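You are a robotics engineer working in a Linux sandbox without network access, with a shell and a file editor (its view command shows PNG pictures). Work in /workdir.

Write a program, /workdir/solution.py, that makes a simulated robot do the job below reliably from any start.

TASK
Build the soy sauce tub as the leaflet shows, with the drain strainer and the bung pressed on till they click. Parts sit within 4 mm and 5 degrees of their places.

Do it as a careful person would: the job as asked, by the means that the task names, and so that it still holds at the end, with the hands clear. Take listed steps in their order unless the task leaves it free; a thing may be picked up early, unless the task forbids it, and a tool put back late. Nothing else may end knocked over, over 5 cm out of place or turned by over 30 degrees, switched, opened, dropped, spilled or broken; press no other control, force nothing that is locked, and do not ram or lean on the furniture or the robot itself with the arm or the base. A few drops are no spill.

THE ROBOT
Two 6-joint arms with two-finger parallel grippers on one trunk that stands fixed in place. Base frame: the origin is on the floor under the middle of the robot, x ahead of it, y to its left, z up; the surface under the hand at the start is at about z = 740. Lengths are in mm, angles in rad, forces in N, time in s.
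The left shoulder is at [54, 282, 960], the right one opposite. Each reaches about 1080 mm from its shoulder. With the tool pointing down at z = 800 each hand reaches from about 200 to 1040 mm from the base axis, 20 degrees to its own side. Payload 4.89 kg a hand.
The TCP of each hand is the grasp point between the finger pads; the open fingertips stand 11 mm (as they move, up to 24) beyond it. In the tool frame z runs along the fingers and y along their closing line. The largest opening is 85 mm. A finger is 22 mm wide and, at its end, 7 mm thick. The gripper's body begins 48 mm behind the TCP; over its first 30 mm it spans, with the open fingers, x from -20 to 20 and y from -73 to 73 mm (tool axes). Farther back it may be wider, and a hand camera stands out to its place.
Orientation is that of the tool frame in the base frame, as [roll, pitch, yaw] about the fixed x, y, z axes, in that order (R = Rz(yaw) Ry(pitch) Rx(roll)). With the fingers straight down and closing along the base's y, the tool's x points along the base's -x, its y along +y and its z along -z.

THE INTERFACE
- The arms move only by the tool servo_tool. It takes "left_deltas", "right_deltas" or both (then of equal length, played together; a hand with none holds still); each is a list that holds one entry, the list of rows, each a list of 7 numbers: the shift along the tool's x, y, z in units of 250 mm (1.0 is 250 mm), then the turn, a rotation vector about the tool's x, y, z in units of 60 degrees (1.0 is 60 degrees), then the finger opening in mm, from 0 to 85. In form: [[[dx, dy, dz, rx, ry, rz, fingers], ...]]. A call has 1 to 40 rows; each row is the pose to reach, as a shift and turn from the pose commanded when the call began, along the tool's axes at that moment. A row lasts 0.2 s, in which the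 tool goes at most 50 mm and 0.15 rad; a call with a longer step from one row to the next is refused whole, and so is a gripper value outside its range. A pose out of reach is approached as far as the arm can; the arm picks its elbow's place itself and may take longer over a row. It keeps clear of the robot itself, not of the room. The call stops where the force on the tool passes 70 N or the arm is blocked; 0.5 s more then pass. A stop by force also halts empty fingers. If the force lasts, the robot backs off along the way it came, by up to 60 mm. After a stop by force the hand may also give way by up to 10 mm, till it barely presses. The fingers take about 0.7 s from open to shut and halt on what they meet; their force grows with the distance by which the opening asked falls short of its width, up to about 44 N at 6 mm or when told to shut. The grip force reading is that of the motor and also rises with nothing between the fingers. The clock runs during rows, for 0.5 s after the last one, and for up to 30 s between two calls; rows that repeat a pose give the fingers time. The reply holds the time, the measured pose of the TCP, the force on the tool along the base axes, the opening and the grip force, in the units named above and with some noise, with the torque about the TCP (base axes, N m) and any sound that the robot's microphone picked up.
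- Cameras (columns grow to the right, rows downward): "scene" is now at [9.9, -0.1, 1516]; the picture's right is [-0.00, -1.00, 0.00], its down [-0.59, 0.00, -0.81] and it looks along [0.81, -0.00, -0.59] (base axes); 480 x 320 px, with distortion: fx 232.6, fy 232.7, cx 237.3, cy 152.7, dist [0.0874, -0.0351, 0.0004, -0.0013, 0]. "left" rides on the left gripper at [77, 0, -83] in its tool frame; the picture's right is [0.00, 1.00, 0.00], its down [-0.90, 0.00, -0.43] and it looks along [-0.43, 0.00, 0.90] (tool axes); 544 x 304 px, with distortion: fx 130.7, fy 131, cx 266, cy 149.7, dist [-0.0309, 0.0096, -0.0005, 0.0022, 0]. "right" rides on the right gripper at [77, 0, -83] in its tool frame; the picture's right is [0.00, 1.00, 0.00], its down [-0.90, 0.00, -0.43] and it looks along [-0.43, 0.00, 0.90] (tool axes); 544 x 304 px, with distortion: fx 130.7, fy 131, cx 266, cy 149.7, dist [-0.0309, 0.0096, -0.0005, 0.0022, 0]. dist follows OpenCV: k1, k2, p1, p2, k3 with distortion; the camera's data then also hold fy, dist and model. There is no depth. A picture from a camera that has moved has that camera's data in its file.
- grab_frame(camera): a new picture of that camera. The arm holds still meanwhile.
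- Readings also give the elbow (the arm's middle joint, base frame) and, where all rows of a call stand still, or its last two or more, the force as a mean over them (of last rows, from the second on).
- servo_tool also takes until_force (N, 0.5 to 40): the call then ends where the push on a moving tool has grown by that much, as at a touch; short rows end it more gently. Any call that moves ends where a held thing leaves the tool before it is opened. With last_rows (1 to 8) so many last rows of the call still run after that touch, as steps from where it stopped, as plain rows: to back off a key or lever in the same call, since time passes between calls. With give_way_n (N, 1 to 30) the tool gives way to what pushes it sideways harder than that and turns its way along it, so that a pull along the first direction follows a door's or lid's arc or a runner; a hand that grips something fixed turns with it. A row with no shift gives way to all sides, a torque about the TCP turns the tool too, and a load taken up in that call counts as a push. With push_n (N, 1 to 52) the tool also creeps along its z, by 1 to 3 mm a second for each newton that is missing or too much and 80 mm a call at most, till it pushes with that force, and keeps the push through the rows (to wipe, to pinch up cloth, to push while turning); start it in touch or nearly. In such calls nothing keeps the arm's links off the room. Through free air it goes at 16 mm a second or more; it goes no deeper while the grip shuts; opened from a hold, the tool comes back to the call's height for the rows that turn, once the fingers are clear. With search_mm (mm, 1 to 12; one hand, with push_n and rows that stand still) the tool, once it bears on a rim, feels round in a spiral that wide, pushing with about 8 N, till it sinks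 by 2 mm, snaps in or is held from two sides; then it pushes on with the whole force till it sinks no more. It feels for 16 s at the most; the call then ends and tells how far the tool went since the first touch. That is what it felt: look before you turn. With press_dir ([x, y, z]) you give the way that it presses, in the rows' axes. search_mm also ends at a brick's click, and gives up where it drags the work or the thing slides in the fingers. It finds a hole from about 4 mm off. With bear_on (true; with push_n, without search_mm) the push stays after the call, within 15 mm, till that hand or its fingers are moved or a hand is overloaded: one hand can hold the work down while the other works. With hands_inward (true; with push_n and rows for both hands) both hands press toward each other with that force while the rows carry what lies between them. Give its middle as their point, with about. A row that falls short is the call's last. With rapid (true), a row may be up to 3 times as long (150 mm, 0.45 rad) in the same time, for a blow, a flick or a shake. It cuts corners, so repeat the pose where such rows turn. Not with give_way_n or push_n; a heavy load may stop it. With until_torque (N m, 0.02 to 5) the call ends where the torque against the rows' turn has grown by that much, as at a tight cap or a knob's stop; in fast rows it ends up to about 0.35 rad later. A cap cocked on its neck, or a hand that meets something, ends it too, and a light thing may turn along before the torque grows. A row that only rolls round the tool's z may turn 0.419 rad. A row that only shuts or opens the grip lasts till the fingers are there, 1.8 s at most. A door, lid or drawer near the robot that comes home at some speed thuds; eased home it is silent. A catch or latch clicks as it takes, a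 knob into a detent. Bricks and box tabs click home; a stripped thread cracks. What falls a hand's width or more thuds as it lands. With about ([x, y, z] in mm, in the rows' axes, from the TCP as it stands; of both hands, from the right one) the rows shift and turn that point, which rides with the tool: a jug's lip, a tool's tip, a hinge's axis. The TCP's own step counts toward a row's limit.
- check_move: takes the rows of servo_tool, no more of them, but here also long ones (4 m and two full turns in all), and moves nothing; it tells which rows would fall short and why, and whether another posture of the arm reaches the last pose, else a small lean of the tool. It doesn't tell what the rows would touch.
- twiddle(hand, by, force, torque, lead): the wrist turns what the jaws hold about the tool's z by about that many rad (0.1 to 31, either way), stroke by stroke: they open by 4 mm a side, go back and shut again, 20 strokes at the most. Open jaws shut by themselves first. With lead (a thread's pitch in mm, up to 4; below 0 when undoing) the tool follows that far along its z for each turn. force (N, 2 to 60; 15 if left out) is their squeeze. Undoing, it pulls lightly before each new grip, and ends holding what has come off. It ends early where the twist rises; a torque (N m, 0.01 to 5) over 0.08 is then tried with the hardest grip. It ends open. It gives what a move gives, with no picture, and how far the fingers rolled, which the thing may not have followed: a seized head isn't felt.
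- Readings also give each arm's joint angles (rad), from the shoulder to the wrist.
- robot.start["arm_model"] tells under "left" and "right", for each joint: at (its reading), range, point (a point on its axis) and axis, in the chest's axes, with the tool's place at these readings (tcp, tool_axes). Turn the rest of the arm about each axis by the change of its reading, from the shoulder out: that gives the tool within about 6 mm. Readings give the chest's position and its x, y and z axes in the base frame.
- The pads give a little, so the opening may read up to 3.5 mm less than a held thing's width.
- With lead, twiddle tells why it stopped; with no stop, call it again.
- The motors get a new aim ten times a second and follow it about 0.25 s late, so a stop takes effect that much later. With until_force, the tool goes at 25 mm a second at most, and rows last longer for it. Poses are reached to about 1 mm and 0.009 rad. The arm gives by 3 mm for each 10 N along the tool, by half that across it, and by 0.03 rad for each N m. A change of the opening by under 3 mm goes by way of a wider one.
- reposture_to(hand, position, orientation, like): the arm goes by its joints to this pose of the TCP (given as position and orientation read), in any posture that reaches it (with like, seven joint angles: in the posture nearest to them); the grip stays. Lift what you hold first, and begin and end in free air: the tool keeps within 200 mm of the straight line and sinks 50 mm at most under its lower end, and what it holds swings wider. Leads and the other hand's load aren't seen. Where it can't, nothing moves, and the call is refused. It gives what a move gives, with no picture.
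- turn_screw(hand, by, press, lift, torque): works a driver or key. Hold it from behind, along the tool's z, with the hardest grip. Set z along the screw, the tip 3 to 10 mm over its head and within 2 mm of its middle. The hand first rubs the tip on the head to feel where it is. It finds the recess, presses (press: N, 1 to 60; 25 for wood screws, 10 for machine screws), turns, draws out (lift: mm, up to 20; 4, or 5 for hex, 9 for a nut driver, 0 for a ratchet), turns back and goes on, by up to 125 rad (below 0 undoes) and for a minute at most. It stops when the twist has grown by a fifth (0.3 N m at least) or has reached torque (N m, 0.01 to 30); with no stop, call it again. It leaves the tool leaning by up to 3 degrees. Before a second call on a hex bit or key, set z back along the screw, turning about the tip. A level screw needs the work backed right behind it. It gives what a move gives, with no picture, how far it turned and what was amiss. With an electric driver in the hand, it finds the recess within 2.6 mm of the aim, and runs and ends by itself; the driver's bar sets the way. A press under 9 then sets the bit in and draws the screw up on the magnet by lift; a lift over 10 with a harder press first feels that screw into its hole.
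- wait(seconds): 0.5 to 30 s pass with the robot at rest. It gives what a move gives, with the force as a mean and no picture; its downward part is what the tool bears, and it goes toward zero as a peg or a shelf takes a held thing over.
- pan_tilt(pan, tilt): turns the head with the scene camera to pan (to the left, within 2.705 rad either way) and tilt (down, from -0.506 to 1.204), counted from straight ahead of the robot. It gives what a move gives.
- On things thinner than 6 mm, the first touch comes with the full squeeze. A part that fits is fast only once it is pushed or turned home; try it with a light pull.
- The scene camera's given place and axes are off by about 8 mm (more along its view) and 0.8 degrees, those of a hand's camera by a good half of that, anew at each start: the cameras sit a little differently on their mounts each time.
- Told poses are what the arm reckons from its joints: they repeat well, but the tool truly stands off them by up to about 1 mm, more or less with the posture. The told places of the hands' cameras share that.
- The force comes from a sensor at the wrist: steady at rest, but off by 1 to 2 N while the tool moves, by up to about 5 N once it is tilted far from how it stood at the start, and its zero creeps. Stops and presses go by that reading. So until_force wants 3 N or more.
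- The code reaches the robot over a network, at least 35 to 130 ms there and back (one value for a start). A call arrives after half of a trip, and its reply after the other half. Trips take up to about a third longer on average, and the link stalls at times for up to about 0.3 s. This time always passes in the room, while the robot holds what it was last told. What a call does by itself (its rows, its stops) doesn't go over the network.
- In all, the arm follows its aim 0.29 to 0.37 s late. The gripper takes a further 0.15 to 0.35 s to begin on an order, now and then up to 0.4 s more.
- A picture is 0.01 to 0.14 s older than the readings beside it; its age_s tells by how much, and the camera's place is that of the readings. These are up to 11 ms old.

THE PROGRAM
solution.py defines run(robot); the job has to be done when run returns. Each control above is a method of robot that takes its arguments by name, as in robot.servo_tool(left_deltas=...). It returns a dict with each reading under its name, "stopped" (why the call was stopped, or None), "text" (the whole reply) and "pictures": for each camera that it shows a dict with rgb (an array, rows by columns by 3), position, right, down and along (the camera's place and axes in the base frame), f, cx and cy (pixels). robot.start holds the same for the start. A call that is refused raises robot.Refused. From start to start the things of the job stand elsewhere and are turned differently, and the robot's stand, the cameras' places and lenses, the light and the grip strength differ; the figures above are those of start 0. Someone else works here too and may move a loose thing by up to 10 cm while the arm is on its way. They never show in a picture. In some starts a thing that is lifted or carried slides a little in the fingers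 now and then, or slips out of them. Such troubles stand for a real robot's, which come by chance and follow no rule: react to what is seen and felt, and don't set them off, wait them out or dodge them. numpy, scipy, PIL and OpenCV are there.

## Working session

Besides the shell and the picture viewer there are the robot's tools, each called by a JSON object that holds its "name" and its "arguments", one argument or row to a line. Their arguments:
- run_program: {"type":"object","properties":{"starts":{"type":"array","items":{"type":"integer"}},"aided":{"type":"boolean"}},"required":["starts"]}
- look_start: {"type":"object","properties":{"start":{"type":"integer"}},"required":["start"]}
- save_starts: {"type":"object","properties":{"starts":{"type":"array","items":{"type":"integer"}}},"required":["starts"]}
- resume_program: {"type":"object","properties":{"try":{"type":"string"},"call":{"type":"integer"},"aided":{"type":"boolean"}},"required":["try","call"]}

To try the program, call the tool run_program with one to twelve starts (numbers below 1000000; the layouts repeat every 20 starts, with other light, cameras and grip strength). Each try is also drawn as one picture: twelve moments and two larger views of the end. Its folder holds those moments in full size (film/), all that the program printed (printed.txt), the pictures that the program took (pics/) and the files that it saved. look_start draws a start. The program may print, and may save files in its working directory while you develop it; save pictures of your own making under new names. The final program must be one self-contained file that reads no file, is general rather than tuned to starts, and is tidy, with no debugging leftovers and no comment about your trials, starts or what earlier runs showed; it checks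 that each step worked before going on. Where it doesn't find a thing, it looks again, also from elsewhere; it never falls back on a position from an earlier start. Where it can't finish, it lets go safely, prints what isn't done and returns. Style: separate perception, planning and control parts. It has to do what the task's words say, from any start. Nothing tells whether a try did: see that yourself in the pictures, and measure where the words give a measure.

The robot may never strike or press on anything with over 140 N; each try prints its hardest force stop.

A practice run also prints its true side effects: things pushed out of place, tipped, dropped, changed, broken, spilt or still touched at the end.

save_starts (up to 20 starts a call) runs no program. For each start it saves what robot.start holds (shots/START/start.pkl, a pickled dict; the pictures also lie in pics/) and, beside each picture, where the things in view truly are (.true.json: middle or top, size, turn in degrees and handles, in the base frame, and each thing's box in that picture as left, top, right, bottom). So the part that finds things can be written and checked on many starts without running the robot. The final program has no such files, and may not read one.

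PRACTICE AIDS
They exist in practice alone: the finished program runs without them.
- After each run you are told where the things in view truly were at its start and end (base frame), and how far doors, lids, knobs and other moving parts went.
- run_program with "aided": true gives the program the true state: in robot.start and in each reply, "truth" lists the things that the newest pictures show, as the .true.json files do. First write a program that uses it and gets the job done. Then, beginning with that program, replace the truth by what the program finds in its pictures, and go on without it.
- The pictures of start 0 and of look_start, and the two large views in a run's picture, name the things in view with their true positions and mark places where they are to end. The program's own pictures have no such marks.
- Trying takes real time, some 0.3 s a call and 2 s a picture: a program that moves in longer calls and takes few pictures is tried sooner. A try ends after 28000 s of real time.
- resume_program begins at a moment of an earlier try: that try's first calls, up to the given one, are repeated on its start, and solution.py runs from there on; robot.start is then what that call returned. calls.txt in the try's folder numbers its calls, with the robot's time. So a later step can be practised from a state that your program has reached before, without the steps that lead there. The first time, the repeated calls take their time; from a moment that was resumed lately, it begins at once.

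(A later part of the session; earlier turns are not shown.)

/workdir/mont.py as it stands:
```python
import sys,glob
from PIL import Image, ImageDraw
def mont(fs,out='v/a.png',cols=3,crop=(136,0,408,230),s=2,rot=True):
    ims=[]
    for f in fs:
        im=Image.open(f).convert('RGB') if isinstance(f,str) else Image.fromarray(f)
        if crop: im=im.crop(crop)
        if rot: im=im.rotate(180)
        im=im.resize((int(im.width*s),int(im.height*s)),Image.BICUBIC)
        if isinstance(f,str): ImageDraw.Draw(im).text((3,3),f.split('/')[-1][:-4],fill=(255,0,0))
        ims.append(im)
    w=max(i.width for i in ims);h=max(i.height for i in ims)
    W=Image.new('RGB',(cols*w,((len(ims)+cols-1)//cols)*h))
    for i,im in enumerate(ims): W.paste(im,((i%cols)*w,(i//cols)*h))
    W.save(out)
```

View /workdir/v/a.png

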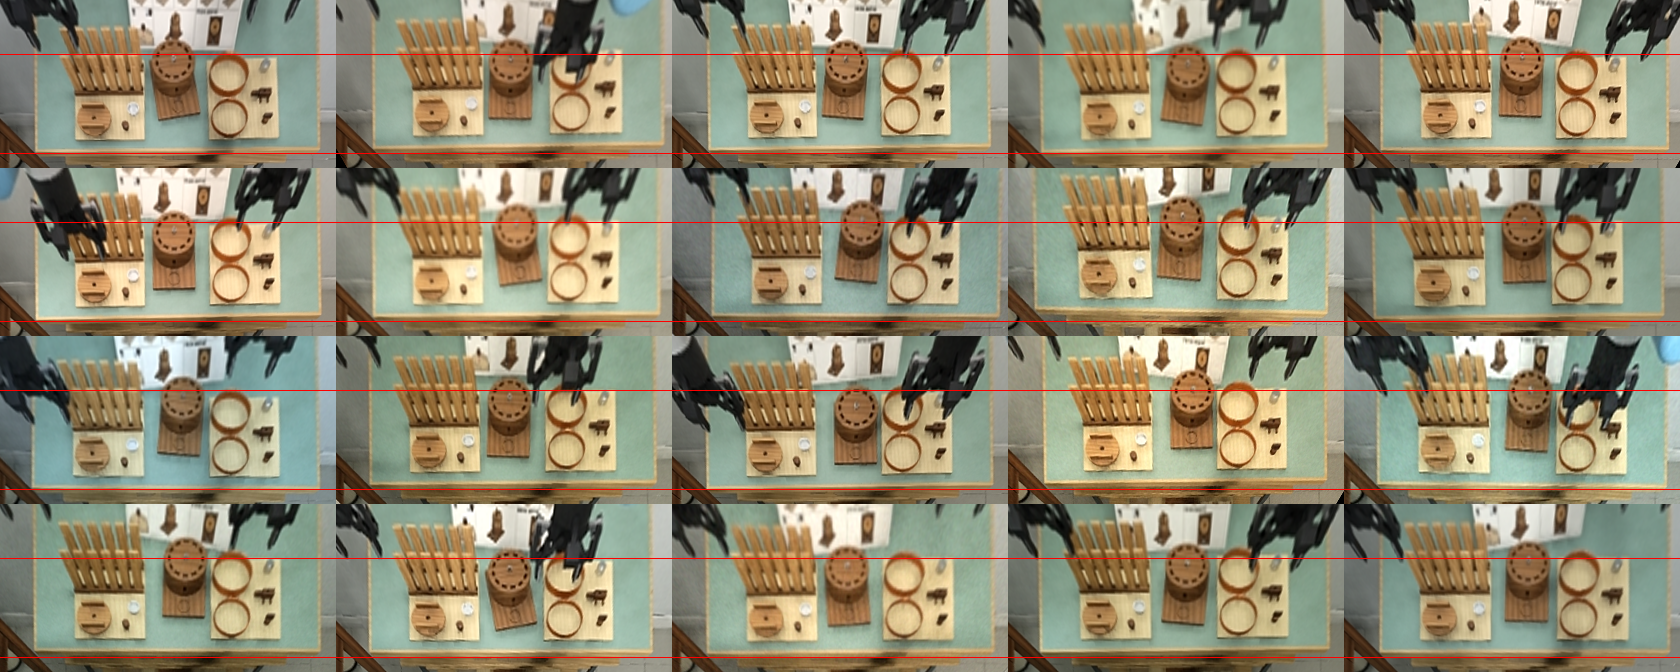

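```bash
cd /workdir; ls; ls src runs; cat src/a_head.py src/b_kit.py src/c_see.py
```

```text
base.py
cal2.py
dev.py
e1.py
e2.py
e3.py
e4.py
fit0.py
geo.py
kin.py
m1.py
m2.py
m3.py
meas.py
model0.py
mont.py
pics
runs
shots
solution.py
src
start0
v
runs:
002_start0
003_start0
004_start2
005_start2
006_start2
007_start2

src:
a_head.py
b_kit.py
c_see.py
"""Builds the soy sauce tub of the leaflet with two arms.

The file has five parts: geometry, the shapes of the kit, perception, planning and control, and the job
itself. Lengths are in mm, forces in N and angles in degrees; poses are 4 x 4 matrices.
"""
import cv2
import numpy as np
from scipy.spatial.transform import Rotation


# ======================================================================================================
# Geometry
# ======================================================================================================

def shift(x=0.0, y=0.0, z=0.0):
    pose = np.eye(4)
    pose[:3, 3] = x, y, z
    return pose


def turn(x=0.0, y=0.0, z=0.0):
    """The turn with this rotation vector."""
    pose = np.eye(4)
    pose[:3, :3] = Rotation.from_rotvec([x, y, z], degrees=True).as_matrix()
    return pose


def nudge(six):
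    return shift(*six[:3]) @ turn(*six[3:])


def inverse(pose):
    result = np.eye(4)
    result[:3, :3] = pose[:3, :3].T
    result[:3, 3] = -pose[:3, :3].T @ pose[:3, 3]
    return result


def apply(pose, points):
    return np.asarray(points, float) @ pose[:3, :3].T + pose[:3, 3]


def rotation_vector(pose):
    return Rotation.from_matrix(pose[:3, :3]).as_rotvec(degrees=True)


def difference(first, second):
    """The six numbers that nudge the first pose onto the second."""
    step = inverse(first) @ second
    return np.r_[step[:3, 3], rotation_vector(step)]


def blend(first, second, share):
    return first @ nudge(share * difference(first, second))


def heading(pose):
    return np.degrees(np.arctan2(pose[1, 0], pose[0, 0]))


def tilt(pose):
    return np.degrees(np.arccos(np.clip(pose[2, 2], -1, 1)))


def wrapped(angle, period=360.0):
    return (angle + period / 2) % period - period / 2


def upright(x, y, z, yaw=0.0):
    return shift(x, y, z) @ turn(z=yaw)


def raised(pose, height):
    return shift(z=height) @ pose


def unit(vectors):
    return vectors / np.maximum(np.linalg.norm(vectors, axis=-1, keepdims=True), 1e-9)


def circle(radius, corners=32):
    angles = np.arange(corners) * 2 * np.pi / corners
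    return radius * np.c_[np.cos(angles), np.sin(angles)]


def rectangle(x0, x1, y0, y1):
    return np.array([(x0, y0), (x1, y0), (x1, y1), (x0, y1)], float)


def at_height(polygon, z):
    return np.c_[polygon, np.full(len(polygon), float(z))]


class Block:
    """A convex solid between two counter-clockwise polygons with as many corners each."""

    def __init__(self, polygon, z0, z1, top=None, pose=np.eye(4)):
        self.low = apply(pose, at_height(polygon, z0))
        self.high = apply(pose, at_height(polygon if top is None else top, z1))
        self.sides = unit(np.cross(np.roll(self.low, -1, 0) - self.low, self.high - self.low))
        self.up = pose[:3, 2]
        self.normals = np.vstack([self.sides, -self.up, self.up])
        self.offsets = np.sum(self.normals * np.vstack([self.low, self.low[0], self.high[0]]), 1)

    def edges(self):
        """Each edge as its two ends and the normals of the two faces that meet in it."""
        for i, side in enumerate(self.sides):
            j = (i + 1) % len(self.sides)
            yield self.low[i], self.low[j], side, -self.up
            yield self.high[i], self.high[j], side, self.up
            yield self.low[j], self.high[j], side, self.sides[j]

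    def depth(self, points):
        """How far the points lie inside; negative outside."""
        return np.min(self.offsets - points @ self.normals.T, axis=-1)

    def hides(self, points, eye):
        """Which of the points this solid hides from the eye."""
        room = self.offsets - 0.15 - points @ self.normals.T
        rate = (eye - points) @ self.normals.T
        cross = room / np.where(np.abs(rate) < 1e-9, 1e-9, rate)
        enter = np.where(rate <= -1e-9, cross, 0).max(1)
        leave = np.where(rate > -1e-9, cross, 1).min(1)
        return np.maximum(enter, 0) < np.minimum(leave, 1)


def box(x0, x1, y0, y1, z0, z1):
    return Block(rectangle(x0, x1, y0, y1), z0, z1)


def cylinder(radius, z0, z1, top_radius=None, pose=np.eye(4)):
    return Block(circle(radius), z0, z1, circle(top_radius or radius), pose)


class Shape:
    """A rigid thing as points along its edges: those of its blocks, and outlines that lie on its faces.

    An outline is (polygon, pose, contrast), counter-clockwise in the x-y plane of its pose and seen from
    +z. Its contrast is 1 where it is darker inside, -1 where it is brighter inside and 0 where unknown.
    """

    def __init__(self, blocks=(), outlines=(), hidden=(), spacing=2.0):
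        self.blocks = list(blocks) + list(hidden)
        rows = []

        def add(start, end, first, second, smooth, contrast):
            length = np.linalg.norm(end - start)
            count = max(1, int(round(length / spacing)))
            margin = 1.2 / length if length > 6 and count > 1 else 0.5 / count
            for share in np.linspace(margin, 1 - margin, count):
                rows.append(np.r_[start + share * (end - start), (end - start) / length, first, second,
                                  smooth, contrast])

        for block in blocks:
            for start, end, first, second in block.edges():
                add(start, end, first, second, first @ second > 0.95, 0)
        for polygon, pose, contrast in outlines:
            corners = apply(pose, at_height(polygon, 0))
            for start, end in zip(corners, np.roll(corners, -1, 0)):
                add(start, end, pose[:3, 2], pose[:3, 2], False, contrast)
        rows = np.array(rows)
        points, first, second = rows[:, :3], rows[:, 6:9], rows[:, 9:12]
        joined = np.zeros(len(rows), bool)
        for block in self.blocks:
            joined |= block.depth(points + 0.3 * first - 0.1 * second) > 0.02
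            joined |= block.depth(points + 0.3 * second - 0.1 * first) > 0.02
        rows = rows[~joined]
        self.points, self.tangents, self.first, self.second = np.split(rows[:, :12], 4, axis=1)
        self.smooth, self.contrast = rows[:, 12] > 0, rows[:, 13]

    def visible(self, eye):
        """Which edge points show from this place in the shape's own frame."""
        sight = unit(eye - self.points)
        first, second = np.sum(sight * self.first, 1), np.sum(sight * self.second, 1)
        seen = np.where(self.smooth, first * second < 0, np.maximum(first, second) > 0.05)
        for block in self.blocks:
            seen[seen] = ~block.hides(self.points[seen], eye)
        return seen


def gripper_blocks(gap):
    """The gripper in the tool's frame, a little oversize."""
    half, tip = gap / 2, finger_length(gap)
    blocks = [box(-22, 22, -75, 75, -140, -46)]
    for side in (1, -1):
        pose = turn(z=90 - 90 * side)
        blocks.append(Block(rectangle(-12.5, 12.5, half - 0.5, half + 11), -48, tip + 1, pose=pose))
        blocks.append(Block(rectangle(-21, 21, max(half - 25, 0), half + 45), -48, tip - 38,
                            rectangle(-15, 15, half + 1, half + 24), pose))
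    return blocks


def finger_length(gap):
    """How far the fingertips stand beyond the TCP at this opening."""
    return np.interp(gap, [0, 10, 20, 30, 40, 50, 60, 70, 85], [24, 24, 23.5, 22.6, 21.4, 19.9, 17.9, 15.5, 11])


# ======================================================================================================
# Perception
# ======================================================================================================

class View:
    """One picture of a hand's camera, with where the camera and the tool were."""

    def __init__(self, picture, tool, gap, mount_error):
        self.rgb = np.asarray(picture["rgb"], np.float32) / 255
        self.light = self.rgb ** 2.2
        self.told = shift(*picture["position"])
        axes = np.array([picture["right"], picture["down"], picture["along"]], float).T
        self.told[:3, :3] = Rotation.from_matrix(axes).as_matrix()
        self.focal = np.array([picture["f"], picture.get("fy", picture["f"])])
        self.middle = np.array([picture["cx"], picture["cy"]]) - 0.5
        self.distortion = np.asarray(picture.get("dist", np.zeros(5)), float)
        self.tool, self.gripper = tool, gripper_blocks(gap)
        self.mount_error = mount_error

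    @property
    def camera(self):
        return self.told @ nudge(self.mount_error)

    def pixels(self, points):
        """Where points given in the camera's frame fall in the picture."""
        depth = np.maximum(points[..., 2], 1e-3)
        x, y = np.clip(points[..., 0] / depth, -3, 3), np.clip(points[..., 1] / depth, -3, 3)
        k1, k2, p1, p2, k3 = self.distortion
        r2 = x * x + y * y
        radial = 1 + r2 * (k1 + r2 * (k2 + r2 * k3))
        bent = np.stack([x * radial + 2 * p1 * x * y + p2 * (r2 + 2 * x * x),
                         y * radial + p1 * (r2 + 2 * y * y) + 2 * p2 * x * y], -1)
        return bent * self.focal + self.middle

    def project(self, points):
        return self.pixels(apply(inverse(self.camera), points))

    def shows(self, points, border=4):
        """Which points of the base frame are in the picture and not behind the gripper."""
        pixels = self.project(points)
        seen = np.all((pixels > border) & (pixels < np.array(self.rgb.shape[1::-1]) - 1 - border), -1)
        to_tool = inverse(self.tool)
        local, eye = apply(to_tool, points), apply(to_tool, self.camera[:3, 3])
        for block in self.gripper:
            seen[seen] = ~block.hides(local[seen], eye)
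        return seen

    def colour(self, points):
        pixels = self.project(np.asarray(points, float)).astype(np.float32).reshape(1, -1, 2)
        return cv2.remap(self.rgb, pixels, None, cv2.INTER_LINEAR)[0]


class Edges:
    """The edges of one picture that lie near those of a shape, searched across them."""

    STEP = 0.25

    def __init__(self, view, shape, pose, reach, screens=()):
        """pose is the shape's pose in the base frame, reach the search distance in pixels; screens are
        (shape, pose) of other things that may stand in the way."""
        camera = view.camera
        world = apply(pose, shape.points)
        seen = shape.visible(apply(inverse(pose), camera[:3, 3]))
        seen[seen] = view.shows(world[seen])
        for other, other_pose in screens:
            back = inverse(other_pose)
            for block in other.blocks:
                seen[seen] = ~block.hides(apply(back, world[seen]), apply(back, camera[:3, 3]))
        self.view, self.index, self.points = view, np.flatnonzero(seen), shape.points[seen]
        self.found, self.across = np.zeros((0, 2)), np.zeros((0, 2))
        self.weight, self.strength = np.zeros(0), np.zeros(0)
        if seen.any():
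            self._search(shape, inverse(camera) @ pose, reach)

    def _search(self, shape, in_camera, reach):
        view = self.view
        pixels = view.pixels(apply(in_camera, self.points))
        along = view.pixels(apply(in_camera, self.points + shape.tangents[self.index])) - pixels
        scale = np.linalg.norm(along, axis=1)
        along = unit(along)
        self.across = np.c_[-along[:, 1], along[:, 0]]
        offsets = np.arange(-reach - 1, reach + 1.01, self.STEP)
        profile = 0
        for side in (-0.7, 0, 0.7):
            grid = (pixels + side * along)[:, None] + offsets[None, :, None] * self.across[:, None]
            profile = profile + cv2.remap(view.light, grid.astype(np.float32), None, cv2.INTER_CUBIC) / 3
        slope, offsets = profile[:, 6:] - profile[:, :-6], offsets[3:-3]
        slope = slope / (np.maximum(profile.mean(1, keepdims=True), 0) + 0.004) ** 0.55
        strength = np.linalg.norm(slope, axis=2)
        strength[shape.contrast[self.index, None] * slope.sum(2) < 0] = 0
        inner = strength[:, 1:-1]
        peaks = (inner >= strength[:, :-2]) & (inner > strength[:, 2:])
        merit = np.sqrt(inner) * peaks * np.exp(-0.5 * (offsets[1:-1] / (0.8 * reach)) ** 2)
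        rows, best = np.arange(len(pixels)), merit.argmax(1) + 1
        before, peak, after = (strength[rows, best + k] for k in (-1, 0, 1))
        fine = np.clip(0.5 * (before - after) / np.minimum(before - 2 * peak + after, -1e-9), -1, 1)
        self.found = pixels + (offsets[best] + self.STEP * fine)[:, None] * self.across
        self.strength = peak * (merit.max(1) > 0)
        self.weight = np.clip((self.strength - 0.03) / 0.15, 0, 1) * np.minimum(1, 2 * scale)

    def misses(self, in_camera):
        """How far, in pixels, the shape's edges lie from those found, with the shape at this pose."""
        return np.sum((self.view.pixels(apply(in_camera, self.points)) - self.found) * self.across, 1)


def solve(residuals, start, spread, weights, softness, centre):
    """Robust Gauss-Newton on pixel misses, with a Gaussian prior of that spread round the centre."""
    values = np.array(start, float)
    for _ in range(4):
        misses = residuals(values)
        slopes = np.array([(residuals(values + 0.01 * step) - misses) / 0.01 for step in np.eye(len(values))])
        trust = weights / (1 + (misses / softness) ** 2) ** 2 / 0.6 ** 2
        normal = (slopes * trust) @ slopes.T + np.diag(spread ** -2.0)
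        values -= np.linalg.solve(normal, (slopes * trust) @ misses + (values - centre) / spread ** 2)
    return values, np.linalg.inv(normal)


class Fit:
    """The result of laying a shape onto pictures; support is the share of its edges that they bear out."""

    def __init__(self, pose, support, doubt):
        self.pose, self.support, self.doubt = pose, support, doubt


def fit_shape(shape, views, pose, spread, reaches=(3, 2, 1.5), screens=(), carriers=None):
    """Refines the shape's pose; spread is how far it may be off in each of its six own directions.

    The pose is in the base frame or, with carriers, in the frame that they give for each view.
    """
    carriers = carriers or [np.eye(4)] * len(views)
    spread = np.asarray(spread, float)
    free = spread > 0
    to_camera = [inverse(view.camera) @ carrier for view, carrier in zip(views, carriers)]

    def placed(values):
        six = np.zeros(6)
        six[free] = values
        return pose @ nudge(six)

    def residuals(values):
        now = placed(values)
        return np.concatenate([edge.misses(frame @ now) for edge, frame in zip(edges, to_camera)])

    values = np.zeros(free.sum())
    for reach in reaches:
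        edges = [Edges(view, shape, carrier @ placed(values), reach, screens)
                 for view, carrier in zip(views, carriers)]
        weights = np.concatenate([edge.weight for edge in edges])
        if len(weights) < 12:
            return Fit(pose, 0.0, spread)
        values, covariance = solve(residuals, values, spread[free], weights, 0.6 * reach, 0)
    doubt = np.zeros(6)
    doubt[free] = np.sqrt(np.diag(covariance))
    strong = np.concatenate([edge.strength for edge in edges]) > 0.05
    return Fit(placed(values), np.mean(strong & (np.abs(residuals(values)) < 0.7)), doubt)
```

```bash
cd /workdir; cat dev.py kin.py base.py cal2.py; cat shots/2/pics/000_scene.true.json | head -80
```

```text
import pickle,glob,sys,os
from PIL import Image
from mont import mont
for f in sorted(glob.glob('/workdir/src/[a-y]_*.py')): exec(compile(open(f).read(),f,'exec'))
np.set_printoptions(precision=2,suppress=True,linewidth=170)
MOUNT=np.eye(4); MOUNT[:3,:3]=Rotation.from_matrix(np.array([[0,1,0],[-.903,0,-.4297],[-.4297,0,.903]]).T).as_matrix(); MOUNT[:3,3]=77,0,-83
H2={'right':np.array([1.057, -3.512, 3.21, 0.57*.573, -0.018*.573, -0.492*.573]),'left':np.array([3.736, 2.914, 5.36, 0.144*.573, -0.248*.573, -0.478*.573])}
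def V2(n,run='runs/006_start2'):
    p=pickle.load(open(f'{run}/{n}.pkl','rb'))
    side=p.get('side') or ('left' if n.split('_')[0] in('lid','bung','dish','stave') else 'right')
    v=View(p,np.eye(4),p.get('gap',85),H2[side]); v.tool=v.told@inverse(MOUNT); return v
def overlay(view,items,s=5,size=None,name='',reach=1.5,cen=None,gamma=.7,screens=()):
    E=[(Edges(view,sh,po,reach,screens),po) for sh,po in items]
    uv=np.concatenate([view.project(apply(po,e.points)) for e,po in E])
    if not len(uv): uv=np.concatenate([view.project(apply(po,sh.points)) for sh,po in items])
    c=(uv.min(0)+uv.max(0))/2 if cen is None else view.project(np.array(cen,float))
    if s is None: s=min(np.array(size)/(np.ptp(uv,axis=0)+14))
    size=size or (400,400)
    M=np.array([[-s,0,s*c[0]+size[0]/2],[0,-s,s*c[1]+size[1]/2]])
    im=cv2.warpAffine(view.rgb,M,size,flags=cv2.INTER_CUBIC)
    im=np.ascontiguousarray((255*np.clip(im,0,1)**gamma).astype(np.uint8))
    for e,po in E:
        if not len(e.points): continue
        m=e.misses(inverse(view.camera)@po)
        for q,ok in zip(view.project(apply(po,e.points))@M[:,:2].T+M[:,2],(np.abs(m)<.7)&(e.strength>.05)):
            cv2.circle(im,(int(q[0]*16),int(q[1]*16)),14,(0,255,255) if ok else (255,0,255),-1,cv2.LINE_AA,4)
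    cv2.putText(im,name,(3,12),0,.45,(255,0,0),1)
    return im
def show(ims,cols=4,out='v/a.png'): mont(ims,out=out,cols=cols,crop=None,s=1,rot=False)
def fitdims(make,views,x0,spread,reaches=(2.5,2,1.5,1.5,1.2)):
    """make(x)->(shape,pose); linearised by re-matching nearest points"""
    x=np.array(x0,float); spread=np.array(spread,float)
    for reach in reaches:
        sh,po=make(x); E=[Edges(v,sh,po,reach) for v in views]; W=apply(po,sh.points)
        D=[]
        for k in range(len(x)):
            s2,p2=make(x+1e-4*np.eye(len(x))[k]); W2=apply(p2,s2.points)
            if W2.shape!=W.shape:
                s2,p2=make(x-1e-4*np.eye(len(x))[k]); D.append((W-apply(p2,s2.points))/1e-4)
            else: D.append((W2-W)/1e-4)
        D=np.array(D); xl=x.copy()
        def res(y):
            Wy=W+np.tensordot(y-xl,D,1)
            return np.concatenate([np.sum((e.view.project(Wy[e.index])-e.found)*e.across,1) for e in E])
        x,cov=solve(res,x,spread,np.concatenate([e.weight for e in E]),.5*reach,np.array(x0,float))
    return x,np.sqrt(np.diag(cov))
import numpy as np, pickle
from scipy.spatial.transform import Rotation as Rot
from scipy.optimize import least_squares
from base import *
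AM=pickle.load(open('/workdir/shots/0/start.pkl','rb'))['arm_model']
def fk(side,q):
    m=AM[side]; T=np.eye(4); pts=[]
    for i in range(7):
        a=np.array(m['axis'][i]); p=np.array(m['point'][i])
        pts.append(T[:3,:3]@p+T[:3,3]+[0,0,960])
        if i==2: continue
        R=Rot.from_rotvec(a/np.linalg.norm(a)*(q[i]-m['at'][i])).as_matrix()
        J=np.eye(4);J[:3,:3]=R;J[:3,3]=p-R@p;T=T@J
    return T[:3,:3]@m['tcp']+T[:3,3]+[0,0,960], T[:3,:3]@np.array(m['tool_axes']).T, pts
def stretch(side,p,R):
    """shoulder to wrist-1 distance (max 817)"""
    sg=1 if side=='left' else -1
    w=np.array(p,float)-242*R[:,2]-[60,sg*420,960]
    r=np.hypot(w[0],w[1]); a=np.arctan2(w[1],w[0])+sg*np.arcsin(134/r)
    fwd=np.array([np.cos(a),np.sin(a),0]); n=np.array([-np.sin(a),np.cos(a),0])
    k=np.cross(R[:,2],n); k/=np.linalg.norm(k)
    w1=w-100*k
    return np.hypot(w1@fwd,w1[2])
if __name__=='__main__':
    for s in ('left','right'):
        p,R,pts=fk(s,AM[s]['at']); print(p,stretch(s,p,R),np.array(pts[4])-pts[1])
    import json
    for st in range(20):
        t=json.load(open(f'shots/{st}/pics/000_scene.true.json'))['things'][0]
        yaw=t['yaw']+90; c=np.array(t['centre'][:2])+36*np.array([np.cos(np.radians(yaw)),np.sin(np.radians(yaw))])
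        out=[]
        for k in (-90,-60,-30,0,30,60,90,240):
            ph=k+yaw; p=np.r_[c+67*np.array([np.cos(np.radians(ph)),np.sin(np.radians(ph))]),935]
            o=[]
            for s in ('left','right'):
                best=None
                for lean in sorted(range(-75,80,5),key=abs):
                    R=Rz(ph)@Rx(-lean)@Rz(90)@DOWN
                    if stretch(s,p,R)<805: best=lean;break
                o.append('%s%s'%(s[0],best if best is not None else '--'))
            out.append('%d:%s'%(k,'/'.join(o)))
        print(st,c.round(),yaw,' '.join(out))
import numpy as np, cv2, time, pickle
from scipy.spatial.transform import Rotation as Rot
from PIL import Image
np.set_printoptions(precision=2,suppress=True,linewidth=160)
DOWN=np.diag([-1.,1.,-1.])
def Rz(d): return Rot.from_euler('z',d,degrees=True).as_matrix()
def Ry(d): return Rot.from_euler('y',d,degrees=True).as_matrix()
def Rx(d): return Rot.from_euler('x',d,degrees=True).as_matrix()
class Arm:
    def __init__(s,robot,side):
        s.r=robot; s.side=side; s.upd(robot.start); s.grip=85. if s.gap>80 else max(0.,s.gap-6)
    def upd(s,rep):
        s.rep=rep
        s.p=np.array(rep[s.side+'_position'],float); s.R=Rot.from_euler('xyz',rep[s.side+'_orientation']).as_matrix()
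        s.f=np.array(rep[s.side+'_force']); s.gap=rep[s.side+'_finger_gap']; s.t=np.array(rep[s.side+'_wrist_torque'])
    def rows(s,p,R,grip,step=45,astep=0.14,minrows=1):
        d=s.R.T@(np.array(p,float)-s.p); w=Rot.from_matrix(s.R.T@R).as_rotvec()
        n=max(minrows,int(np.ceil(max(np.linalg.norm(d)/step,np.linalg.norm(w)/astep))))
        return [list(map(float,np.r_[d*k/n/250,w*k/n/np.radians(60),grip])) for k in range(1,n+1)]
    def call(s,rows,**kw):
        rep=s.r.servo_tool(**{s.side+'_deltas':[rows]},**kw); s.upd(rep); return rep
    def go(s,p=None,R=None,grip=None,step=45,hold=0,say=True,minrows=1,**kw):
        p=s.p if p is None else np.array(p,float); R=s.R if R is None else R
        if grip is not None: s.grip=grip
        rows=s.rows(p,R,s.grip,step,minrows=minrows)
        while len(rows)+hold>40:
            s.call(rows[:25],**kw); rows=s.rows(p,R,s.grip,step)
        rep=s.call(rows+[rows[-1]]*hold,**kw)
        if say: print(s.side,'t',rep['time_s'],'to',p,'at',s.p,'err',s.p-p,'rot',np.degrees(Rot.from_matrix(s.R@R.T).as_rotvec()),'f',s.f,'gap',s.gap,rep['stopped'],'pics',list(rep.get('pictures',{})))
        return rep
    def snap(s):
        return s.r.grab_frame(camera=s.side)['pictures'][s.side]
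from fit0 import *
HH={'right':np.array([1.057, -3.512, 3.21, 0.57, -0.018, -0.492]),'left':np.array([3.736, 2.914, 5.36, 0.144, -0.248, -0.478])}
def C(n,run='runs/006_start2',side=None):
    p=L(n,run); side=side or p.get('side') or ('left' if n.split('_')[0] in('lid','bung','dish','stave') else 'right')
    return adj(p,HH[side],[0,-.5,-.5,0])
if __name__=='__main__':
  for side in ('right','left'):
    P=[L(f'cal_{side}{i}','runs/007_start2') for i in range(10)]
    x=np.r_[HH[side],859.9,-33.1,812,-5.2,0]; g=[64,21,11]
    for it in range(2):
        X,N=mort(x[6:10],g); H=[measure(adj(p,x[:6],[0,-.5,-.5,0]),X,N,1.5) for p in P]
        def res(x):
            X,N=mort(x[6:10],g)
            return np.concatenate([(np.sum((proj(adj(p,x[:6],[0,-.5,-.5,0]),X)-m)*n,1)+x[10])[ok] for p,(m,n,ok) in zip(P,H)])
        r=least_squares(res,x,loss='soft_l1',f_scale=.3); x=r.x
    print(side,list(map(float,x.round(3))),np.median(np.abs(r.fun)))
{"time_s": 0.0, "things": [{"name": "tub bottom", "centre": [824.0, -30.0, 780.0], "size": [176.0, 248.0, 81.0], "yaw": -95.0, "tilt": 0, "foot_top_z": [740.0, 821.0], "box": [215, 147, 253, 192]}, {"name": "stave", "centre": [820.0, 355.0, 812.0], "size": [37.0, 16.0, 124.0], "yaw": -90.0, "tilt": 0, "foot_top_z": [750.0, 874.0], "box": [145, 155, 159, 174]}, {"name": "stave", "centre": [820.0, 307.0, 812.0], "size": [37.0, 16.0, 124.0], "yaw": -90.0, "tilt": 0, "foot_top_z": [750.0, 874.0], "box": [156, 154, 169, 174]}, {"name": "stave", "centre": [820.0, 259.0, 812.0], "size": [37.0, 16.0, 124.0], "yaw": -90.0, "tilt": 0, "foot_top_z": [750.0, 874.0], "box": [167, 154, 179, 173]}, {"name": "stave", "centre": [820.0, 211.0, 812.0], "size": [37.0, 16.0, 124.0], "yaw": -90.0, "tilt": 0, "foot_top_z": [750.0, 874.0], "box": [178, 154, 189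, 173]}, {"name": "stave", "centre": [820.0, 163.0, 812.0], "size": [37.0, 16.0, 124.0], "yaw": -90.0, "tilt": 0, "foot_top_z": [750.0, 874.0], "box": [189, 154, 199, 173]}, {"name": "stave", "centre": [820.0, 115.0, 812.0], "size": [37.0, 16.0, 124.0], "yaw": -90.0, "tilt": 0, "foot_top_z": [750.0, 874.0], "box": [199, 154, 209, 172]}, {"name": "stave", "centre": [915.0, 355.0, 812.0], "size": [37.0, 16.0, 124.0], "yaw": -90.0, "tilt": 0, "foot_top_z": [750.0, 874.0], "box": [150, 143, 162, 162]}, {"name": "stave", "centre": [915.0, 307.0, 812.0], "size": [37.0, 16.0, 124.0], "yaw": -90.0, "tilt": 0, "foot_top_z": [750.0, 874.0], "box": [161, 142, 171, 161]}, {"name": "stave", "centre": [915.0, 259.0, 812.0], "size": [37.0, 16.0, 124.0], "yaw": -90.0, "tilt": 0, "foot_top_z": [750.0, 874.0], "box": [171, 142, 181, 161]}, {"name": "stave", "centre": [915.0, 211.0, 812.0], "size": [37.0, 16.0, 124.0], "yaw": -90.0, "tilt": 0, "foot_top_z": [750.0, 874.0], "box": [181, 142, 191, 160]}, {"name": "stave", "centre": [915.0, 163.0, 812.0], "size": [37.0, 16.0, 124.0], "yaw": -90.0, "tilt": 0, "foot_top_z": [750.0, 874.0], "box": [191, 141, 200, 160]}, {"name": "stave", "centre": [915.0, 115.0, 812.0], "size": [37.0, 16.0, 124.0], "yaw": -90.0, "tilt": 0, "foot_top_z": [750.0, 874.0], "box": [201, 141, 210, 159]}, {"name": "broad hoop", "centre": [871.0, -263.0, 763.0], "size": [156.0, 156.0, 26.0], "yaw": -90.0, "tilt": 0, "foot_top_z": [750.0, 776.0], "box": [265, 150, 297, 174]}, {"name": "narrow hoop", "centre": [701.0, -263.0, 758.0], "size": [147.0, 147.0, 16.0], "yaw": -90.0, "tilt": 0, "foot_top_z": [750.0, 766.0], "box": [271, 175, 305, 201]}, {"name": "drip dish", "centre": [738.0, 135.0, 757.0], "size": [48.0, 48.0, 14.0], "yaw": -90.0, "tilt": 0, "foot_top_z": [750.0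, 764.0], "box": [194, 180, 205, 189]}]}
```

```bash
cd /workdir; cat e4.py; cat m3.py | head -80; ls start0/pics v runs/006_start2 runs/007_start2; nproc
```

```text
CAM=np.array([77,0,-83.])
def save(A,name):
    rep=A.r.grab_frame(camera=A.side); pic=rep['pictures'][A.side]; pic['tcp']=A.p.copy(); pic['R']=A.R.copy(); pic['gap']=A.gap; pic['side']=A.side
    pic['q']=A.rep[A.side+'_joint angles']
    pickle.dump(pic,open(name+'.pkl','wb')); return pic
def run(robot):
    R=Arm(robot,'right'); L=Arm(robot,'left')
    P=np.array([750,250,950.])
    L.go(P,DOWN)
    for i in range(3):
        L.call([[0,0,0,0,0,0,85]]); print('zero',L.p-P,np.degrees(Rot.from_matrix(L.R@DOWN.T).as_rotvec()),L.f,L.t)
    for i in range(3):
        L.upd(robot.wait(seconds=0.5)); print('wait',L.p-P,np.degrees(Rot.from_matrix(L.R@DOWN.T).as_rotvec()),L.f,L.t)
    for d in [(.3,0,0)]*4+[(-.3,0,0)]*4+[(0,.3,0)]*4+[(0,-.3,0)]*4+[(0,0,2)]*3+[(0,0,-2)]*3+[(0,0,20),(0,0,-20)]*2:
        L.call([[d[0]/250,d[1]/250,d[2]/250,0,0,0,85]]); print(d,L.p-P,np.degrees(Rot.from_matrix(L.R@DOWN.T).as_rotvec()),L.f,L.t)
    for i in range(5): L.go(P,DOWN)
    L.go([600,350,1050],DOWN,say=False)
    c=np.array([860,-33,812.])
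    for A in (R,L):
        sg=1 if A is L else -1
        i=0
        for yaw,pitch,h in [(0,20,70),(-sg*45,20,60),(-sg*90,20,60),(0,35,60),(sg*45,0,60),(sg*90,0,60),(sg*135,0,60),(-sg*45,0,50),(-sg*135,0,50),(0,0,50)]:
            Rt=Rz(yaw)@Ry(-pitch)@DOWN
            if abs(yaw)>0 and pitch==0 or (yaw==0 and pitch==0):
                u=np.array([60,sg*420,0])-c*[1,1,0]; u/=np.linalg.norm(u)
                Rt=Rot.from_rotvec(np.cross([0,0,1],u)*np.radians(25)).as_matrix()@Rt
            p=c+Rz(yaw)@np.array([20,0,0])+[0,0,h+15]
            A.go([A.p[0],A.p[1],960],say=False) if i else None
            if i==0: A.go([750,sg*100,1000],say=False)
            if i in (4,7): A.go([p[0]-40,p[1],960],Ry(-20)@DOWN,say=False)
            A.go([p[0]-10,p[1],960],Rt,say=False)
            cam=p+Rt@CAM
            if cam[2]<905: p[2]+=905-cam[2]
            A.go(p,Rt); save(A,f'cal_{A.side}{i}'); i+=1
        A.go([750,sg*100,1000],say=False); A.go([600,sg*350,1050],DOWN,say=False)
    # lift a stave
    L.go([820,115,930],Rz(-90)@DOWN,grip=40); save(L,'pre')
    L.go([820,115,900]);L.go([820,115,862]); save(L,'pre2')
    rep=L.go(grip=0,hold=5); print(rep['left_gripper_force']); save(L,'held0')
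    L.go([820,115,900],hold=3); save(L,'held1')
    L.go([820,115,1010]); L.go([700,0,1010],hold=3); save(L,'held2')
    Rt=Rz(90)@Ry(-60)@DOWN
    R.go([700,-150,950],Rt); R.go([700,-15,880]);R.go([700,-15,900]); save(R,'ten0')
    for k in range(1,5):
        L.go([700,0,1010],Rz(-90+45*k)@DOWN); save(R,f'ten{k}')
from dev import *
import geo
def section(xi,wi,xo,wo,xm):
    return np.array([(xi,-wi),(xo,-wo),(xo+(xm-xo)*.75,-wo/2),(xm,0),(xo+(xm-xo)*.75,wo/2),(xo,wo),(xi,wi)])
def blocks(x,pose):
    xi,wi,xo,wo,xm,xo2,wo2,xm2,zs,zt,tl,tw,tt,cl,cw,ct=x[:16]
    return [Block(section(xi,wi,xo,wo,xm),0,zs,pose=pose),Block(section(xi,wi,xo2,wo2,xm2),zs,zt,pose=pose),
      Block(rectangle(-tt,tt,-tw,tw),-tl+cl,0,pose=pose),Block(rectangle(-tt+ct,tt-ct,-tw+cw,tw-cw),-tl,-tl+cl,rectangle(-tt,tt,-tw,tw),pose=pose)]
names='xi wi xo wo xm xo2 wo2 xm2 zs zt tl tw tt cl cw ct'.split()
x0=np.array([-6.5,15,7.5,18.5,10,4.5,17.7,7,80,108,16,10,5,3,1,1])+.013
r='runs/007_start2'
ten=[V2(f'ten{k}',r) for k in range(5)]
ims=[]
# per-view poses of the held stave; move the cameras into the stave's frame
for k,v in enumerate(ten):
    po=upright(700,0,1010-862+766,45*k)@shift(-2,0,0)
    sh=Shape(blocks(x0,np.eye(4)))
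    f=fit_shape(sh,[v],po,[1.5,1.5,1,.3,.3,.5],(4,3,2,1.5)); print(difference(po,f.pose),f.support)
    v.told=inverse(f.pose)@v.told; v.tool=inverse(f.pose)@v.tool
make=lambda x:(Shape(blocks(x,np.eye(4))),np.eye(4))
x,s=fitdims(make,ten,x0,[1.5]*16); print(' '.join('%s=%.1f(%.1f)'%t for t in zip(names,x,s)))
ims+=[overlay(ten[k],[make(x)],s=5,size=(270,420)) for k in (0,1,2)]
rack=[V2(n) for n in ('stave_front','stave_front2','stave_top','stave_side','lid_side')]
def make2(x):
    B=[]
    for y in (163,211,259,307,355): B+=blocks(np.r_[x[:10],x0[10:]],shift(x[10],y+x[11],x[12]))[:2]
    return Shape(B,spacing=3),np.eye(4)
x,s=fitdims(make2,rack,np.r_[x0[:10],818,0,766],[1.5]*10+[.3,1,.1]); print(' '.join('%s=%.1f(%.1f)'%t for t in zip(names[:10]+['x','y','z'],x,s)))
ims+=[overlay(rack[2],[make2(x)],s=7,size=(800,420),cen=[820,235,874],gamma=1)]
W=np.concatenate(ims,1); Image.fromarray(W).save('v/a.png')
# hoops
for nm,c,ro,h,vs in (('broad',(871,-263),78,26,['st_top','st_top2','sp_top','sp_top2','st_end','sp_side']),('narrow',(701,-263),73.5,16,['key_top','sp_top','sp_top2','sp_side','hoop_side'])):
    def hoop(x): return Shape([],[(circle(x[2],64),shift(z=h),0),(circle(x[3],64),shift(z=h),0)],spacing=3),upright(c[0]+x[0],c[1]+x[1],750)
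    print(nm,fitdims(hoop,[V2(n) for n in vs],[0,0,ro,ro-3.5],[.3,.3,1,1]))
runs/006_start2:
bung_side.pkl
bung_top.pkl
calls.txt
dish_top.pkl
film
film.png
hoop_side.pkl
key_end.pkl
key_side.pkl
key_top.pkl
lid_end.pkl
lid_side.pkl
lid_top.pkl
lid_top2.pkl
pics
printed.txt
ring_top.pkl
solution.py
sp_end.pkl
sp_side.pkl
sp_top.pkl
sp_top2.pkl
st_end.pkl
st_side.pkl
st_top.pkl
st_top2.pkl
stave_front.pkl
stave_front2.pkl
stave_side.pkl
stave_top.pkl
tub_front.pkl
tub_front2.pkl
tub_top.pkl
tub_top2.pkl
tub_top3.pkl

runs/007_start2:
cal_left0.pkl
cal_left1.pkl
cal_left2.pkl
cal_left3.pkl
cal_left4.pkl
cal_left5.pkl
cal_left6.pkl
cal_left7.pkl
cal_left8.pkl
cal_left9.pkl
cal_right0.pkl
cal_right1.pkl
cal_right2.pkl
cal_right3.pkl
cal_right4.pkl
cal_right5.pkl
cal_right6.pkl
cal_right7.pkl
cal_right8.pkl
cal_right9.pkl
calls.txt
film
film.png
held0.pkl
held1.pkl
held2.pkl
pics
pre.pkl
pre2.pkl
printed.txt
solution.py
ten0.pkl
ten1.pkl
ten2.pkl
ten3.pkl
ten4.pkl

start0/pics:
000_left.json
000_left.png
000_right.json
000_right.png
000_scene.json
000_scene.png

v:
a.png
all0.png
all1.png
b.png
left.png
right.png
scene.png
2
```

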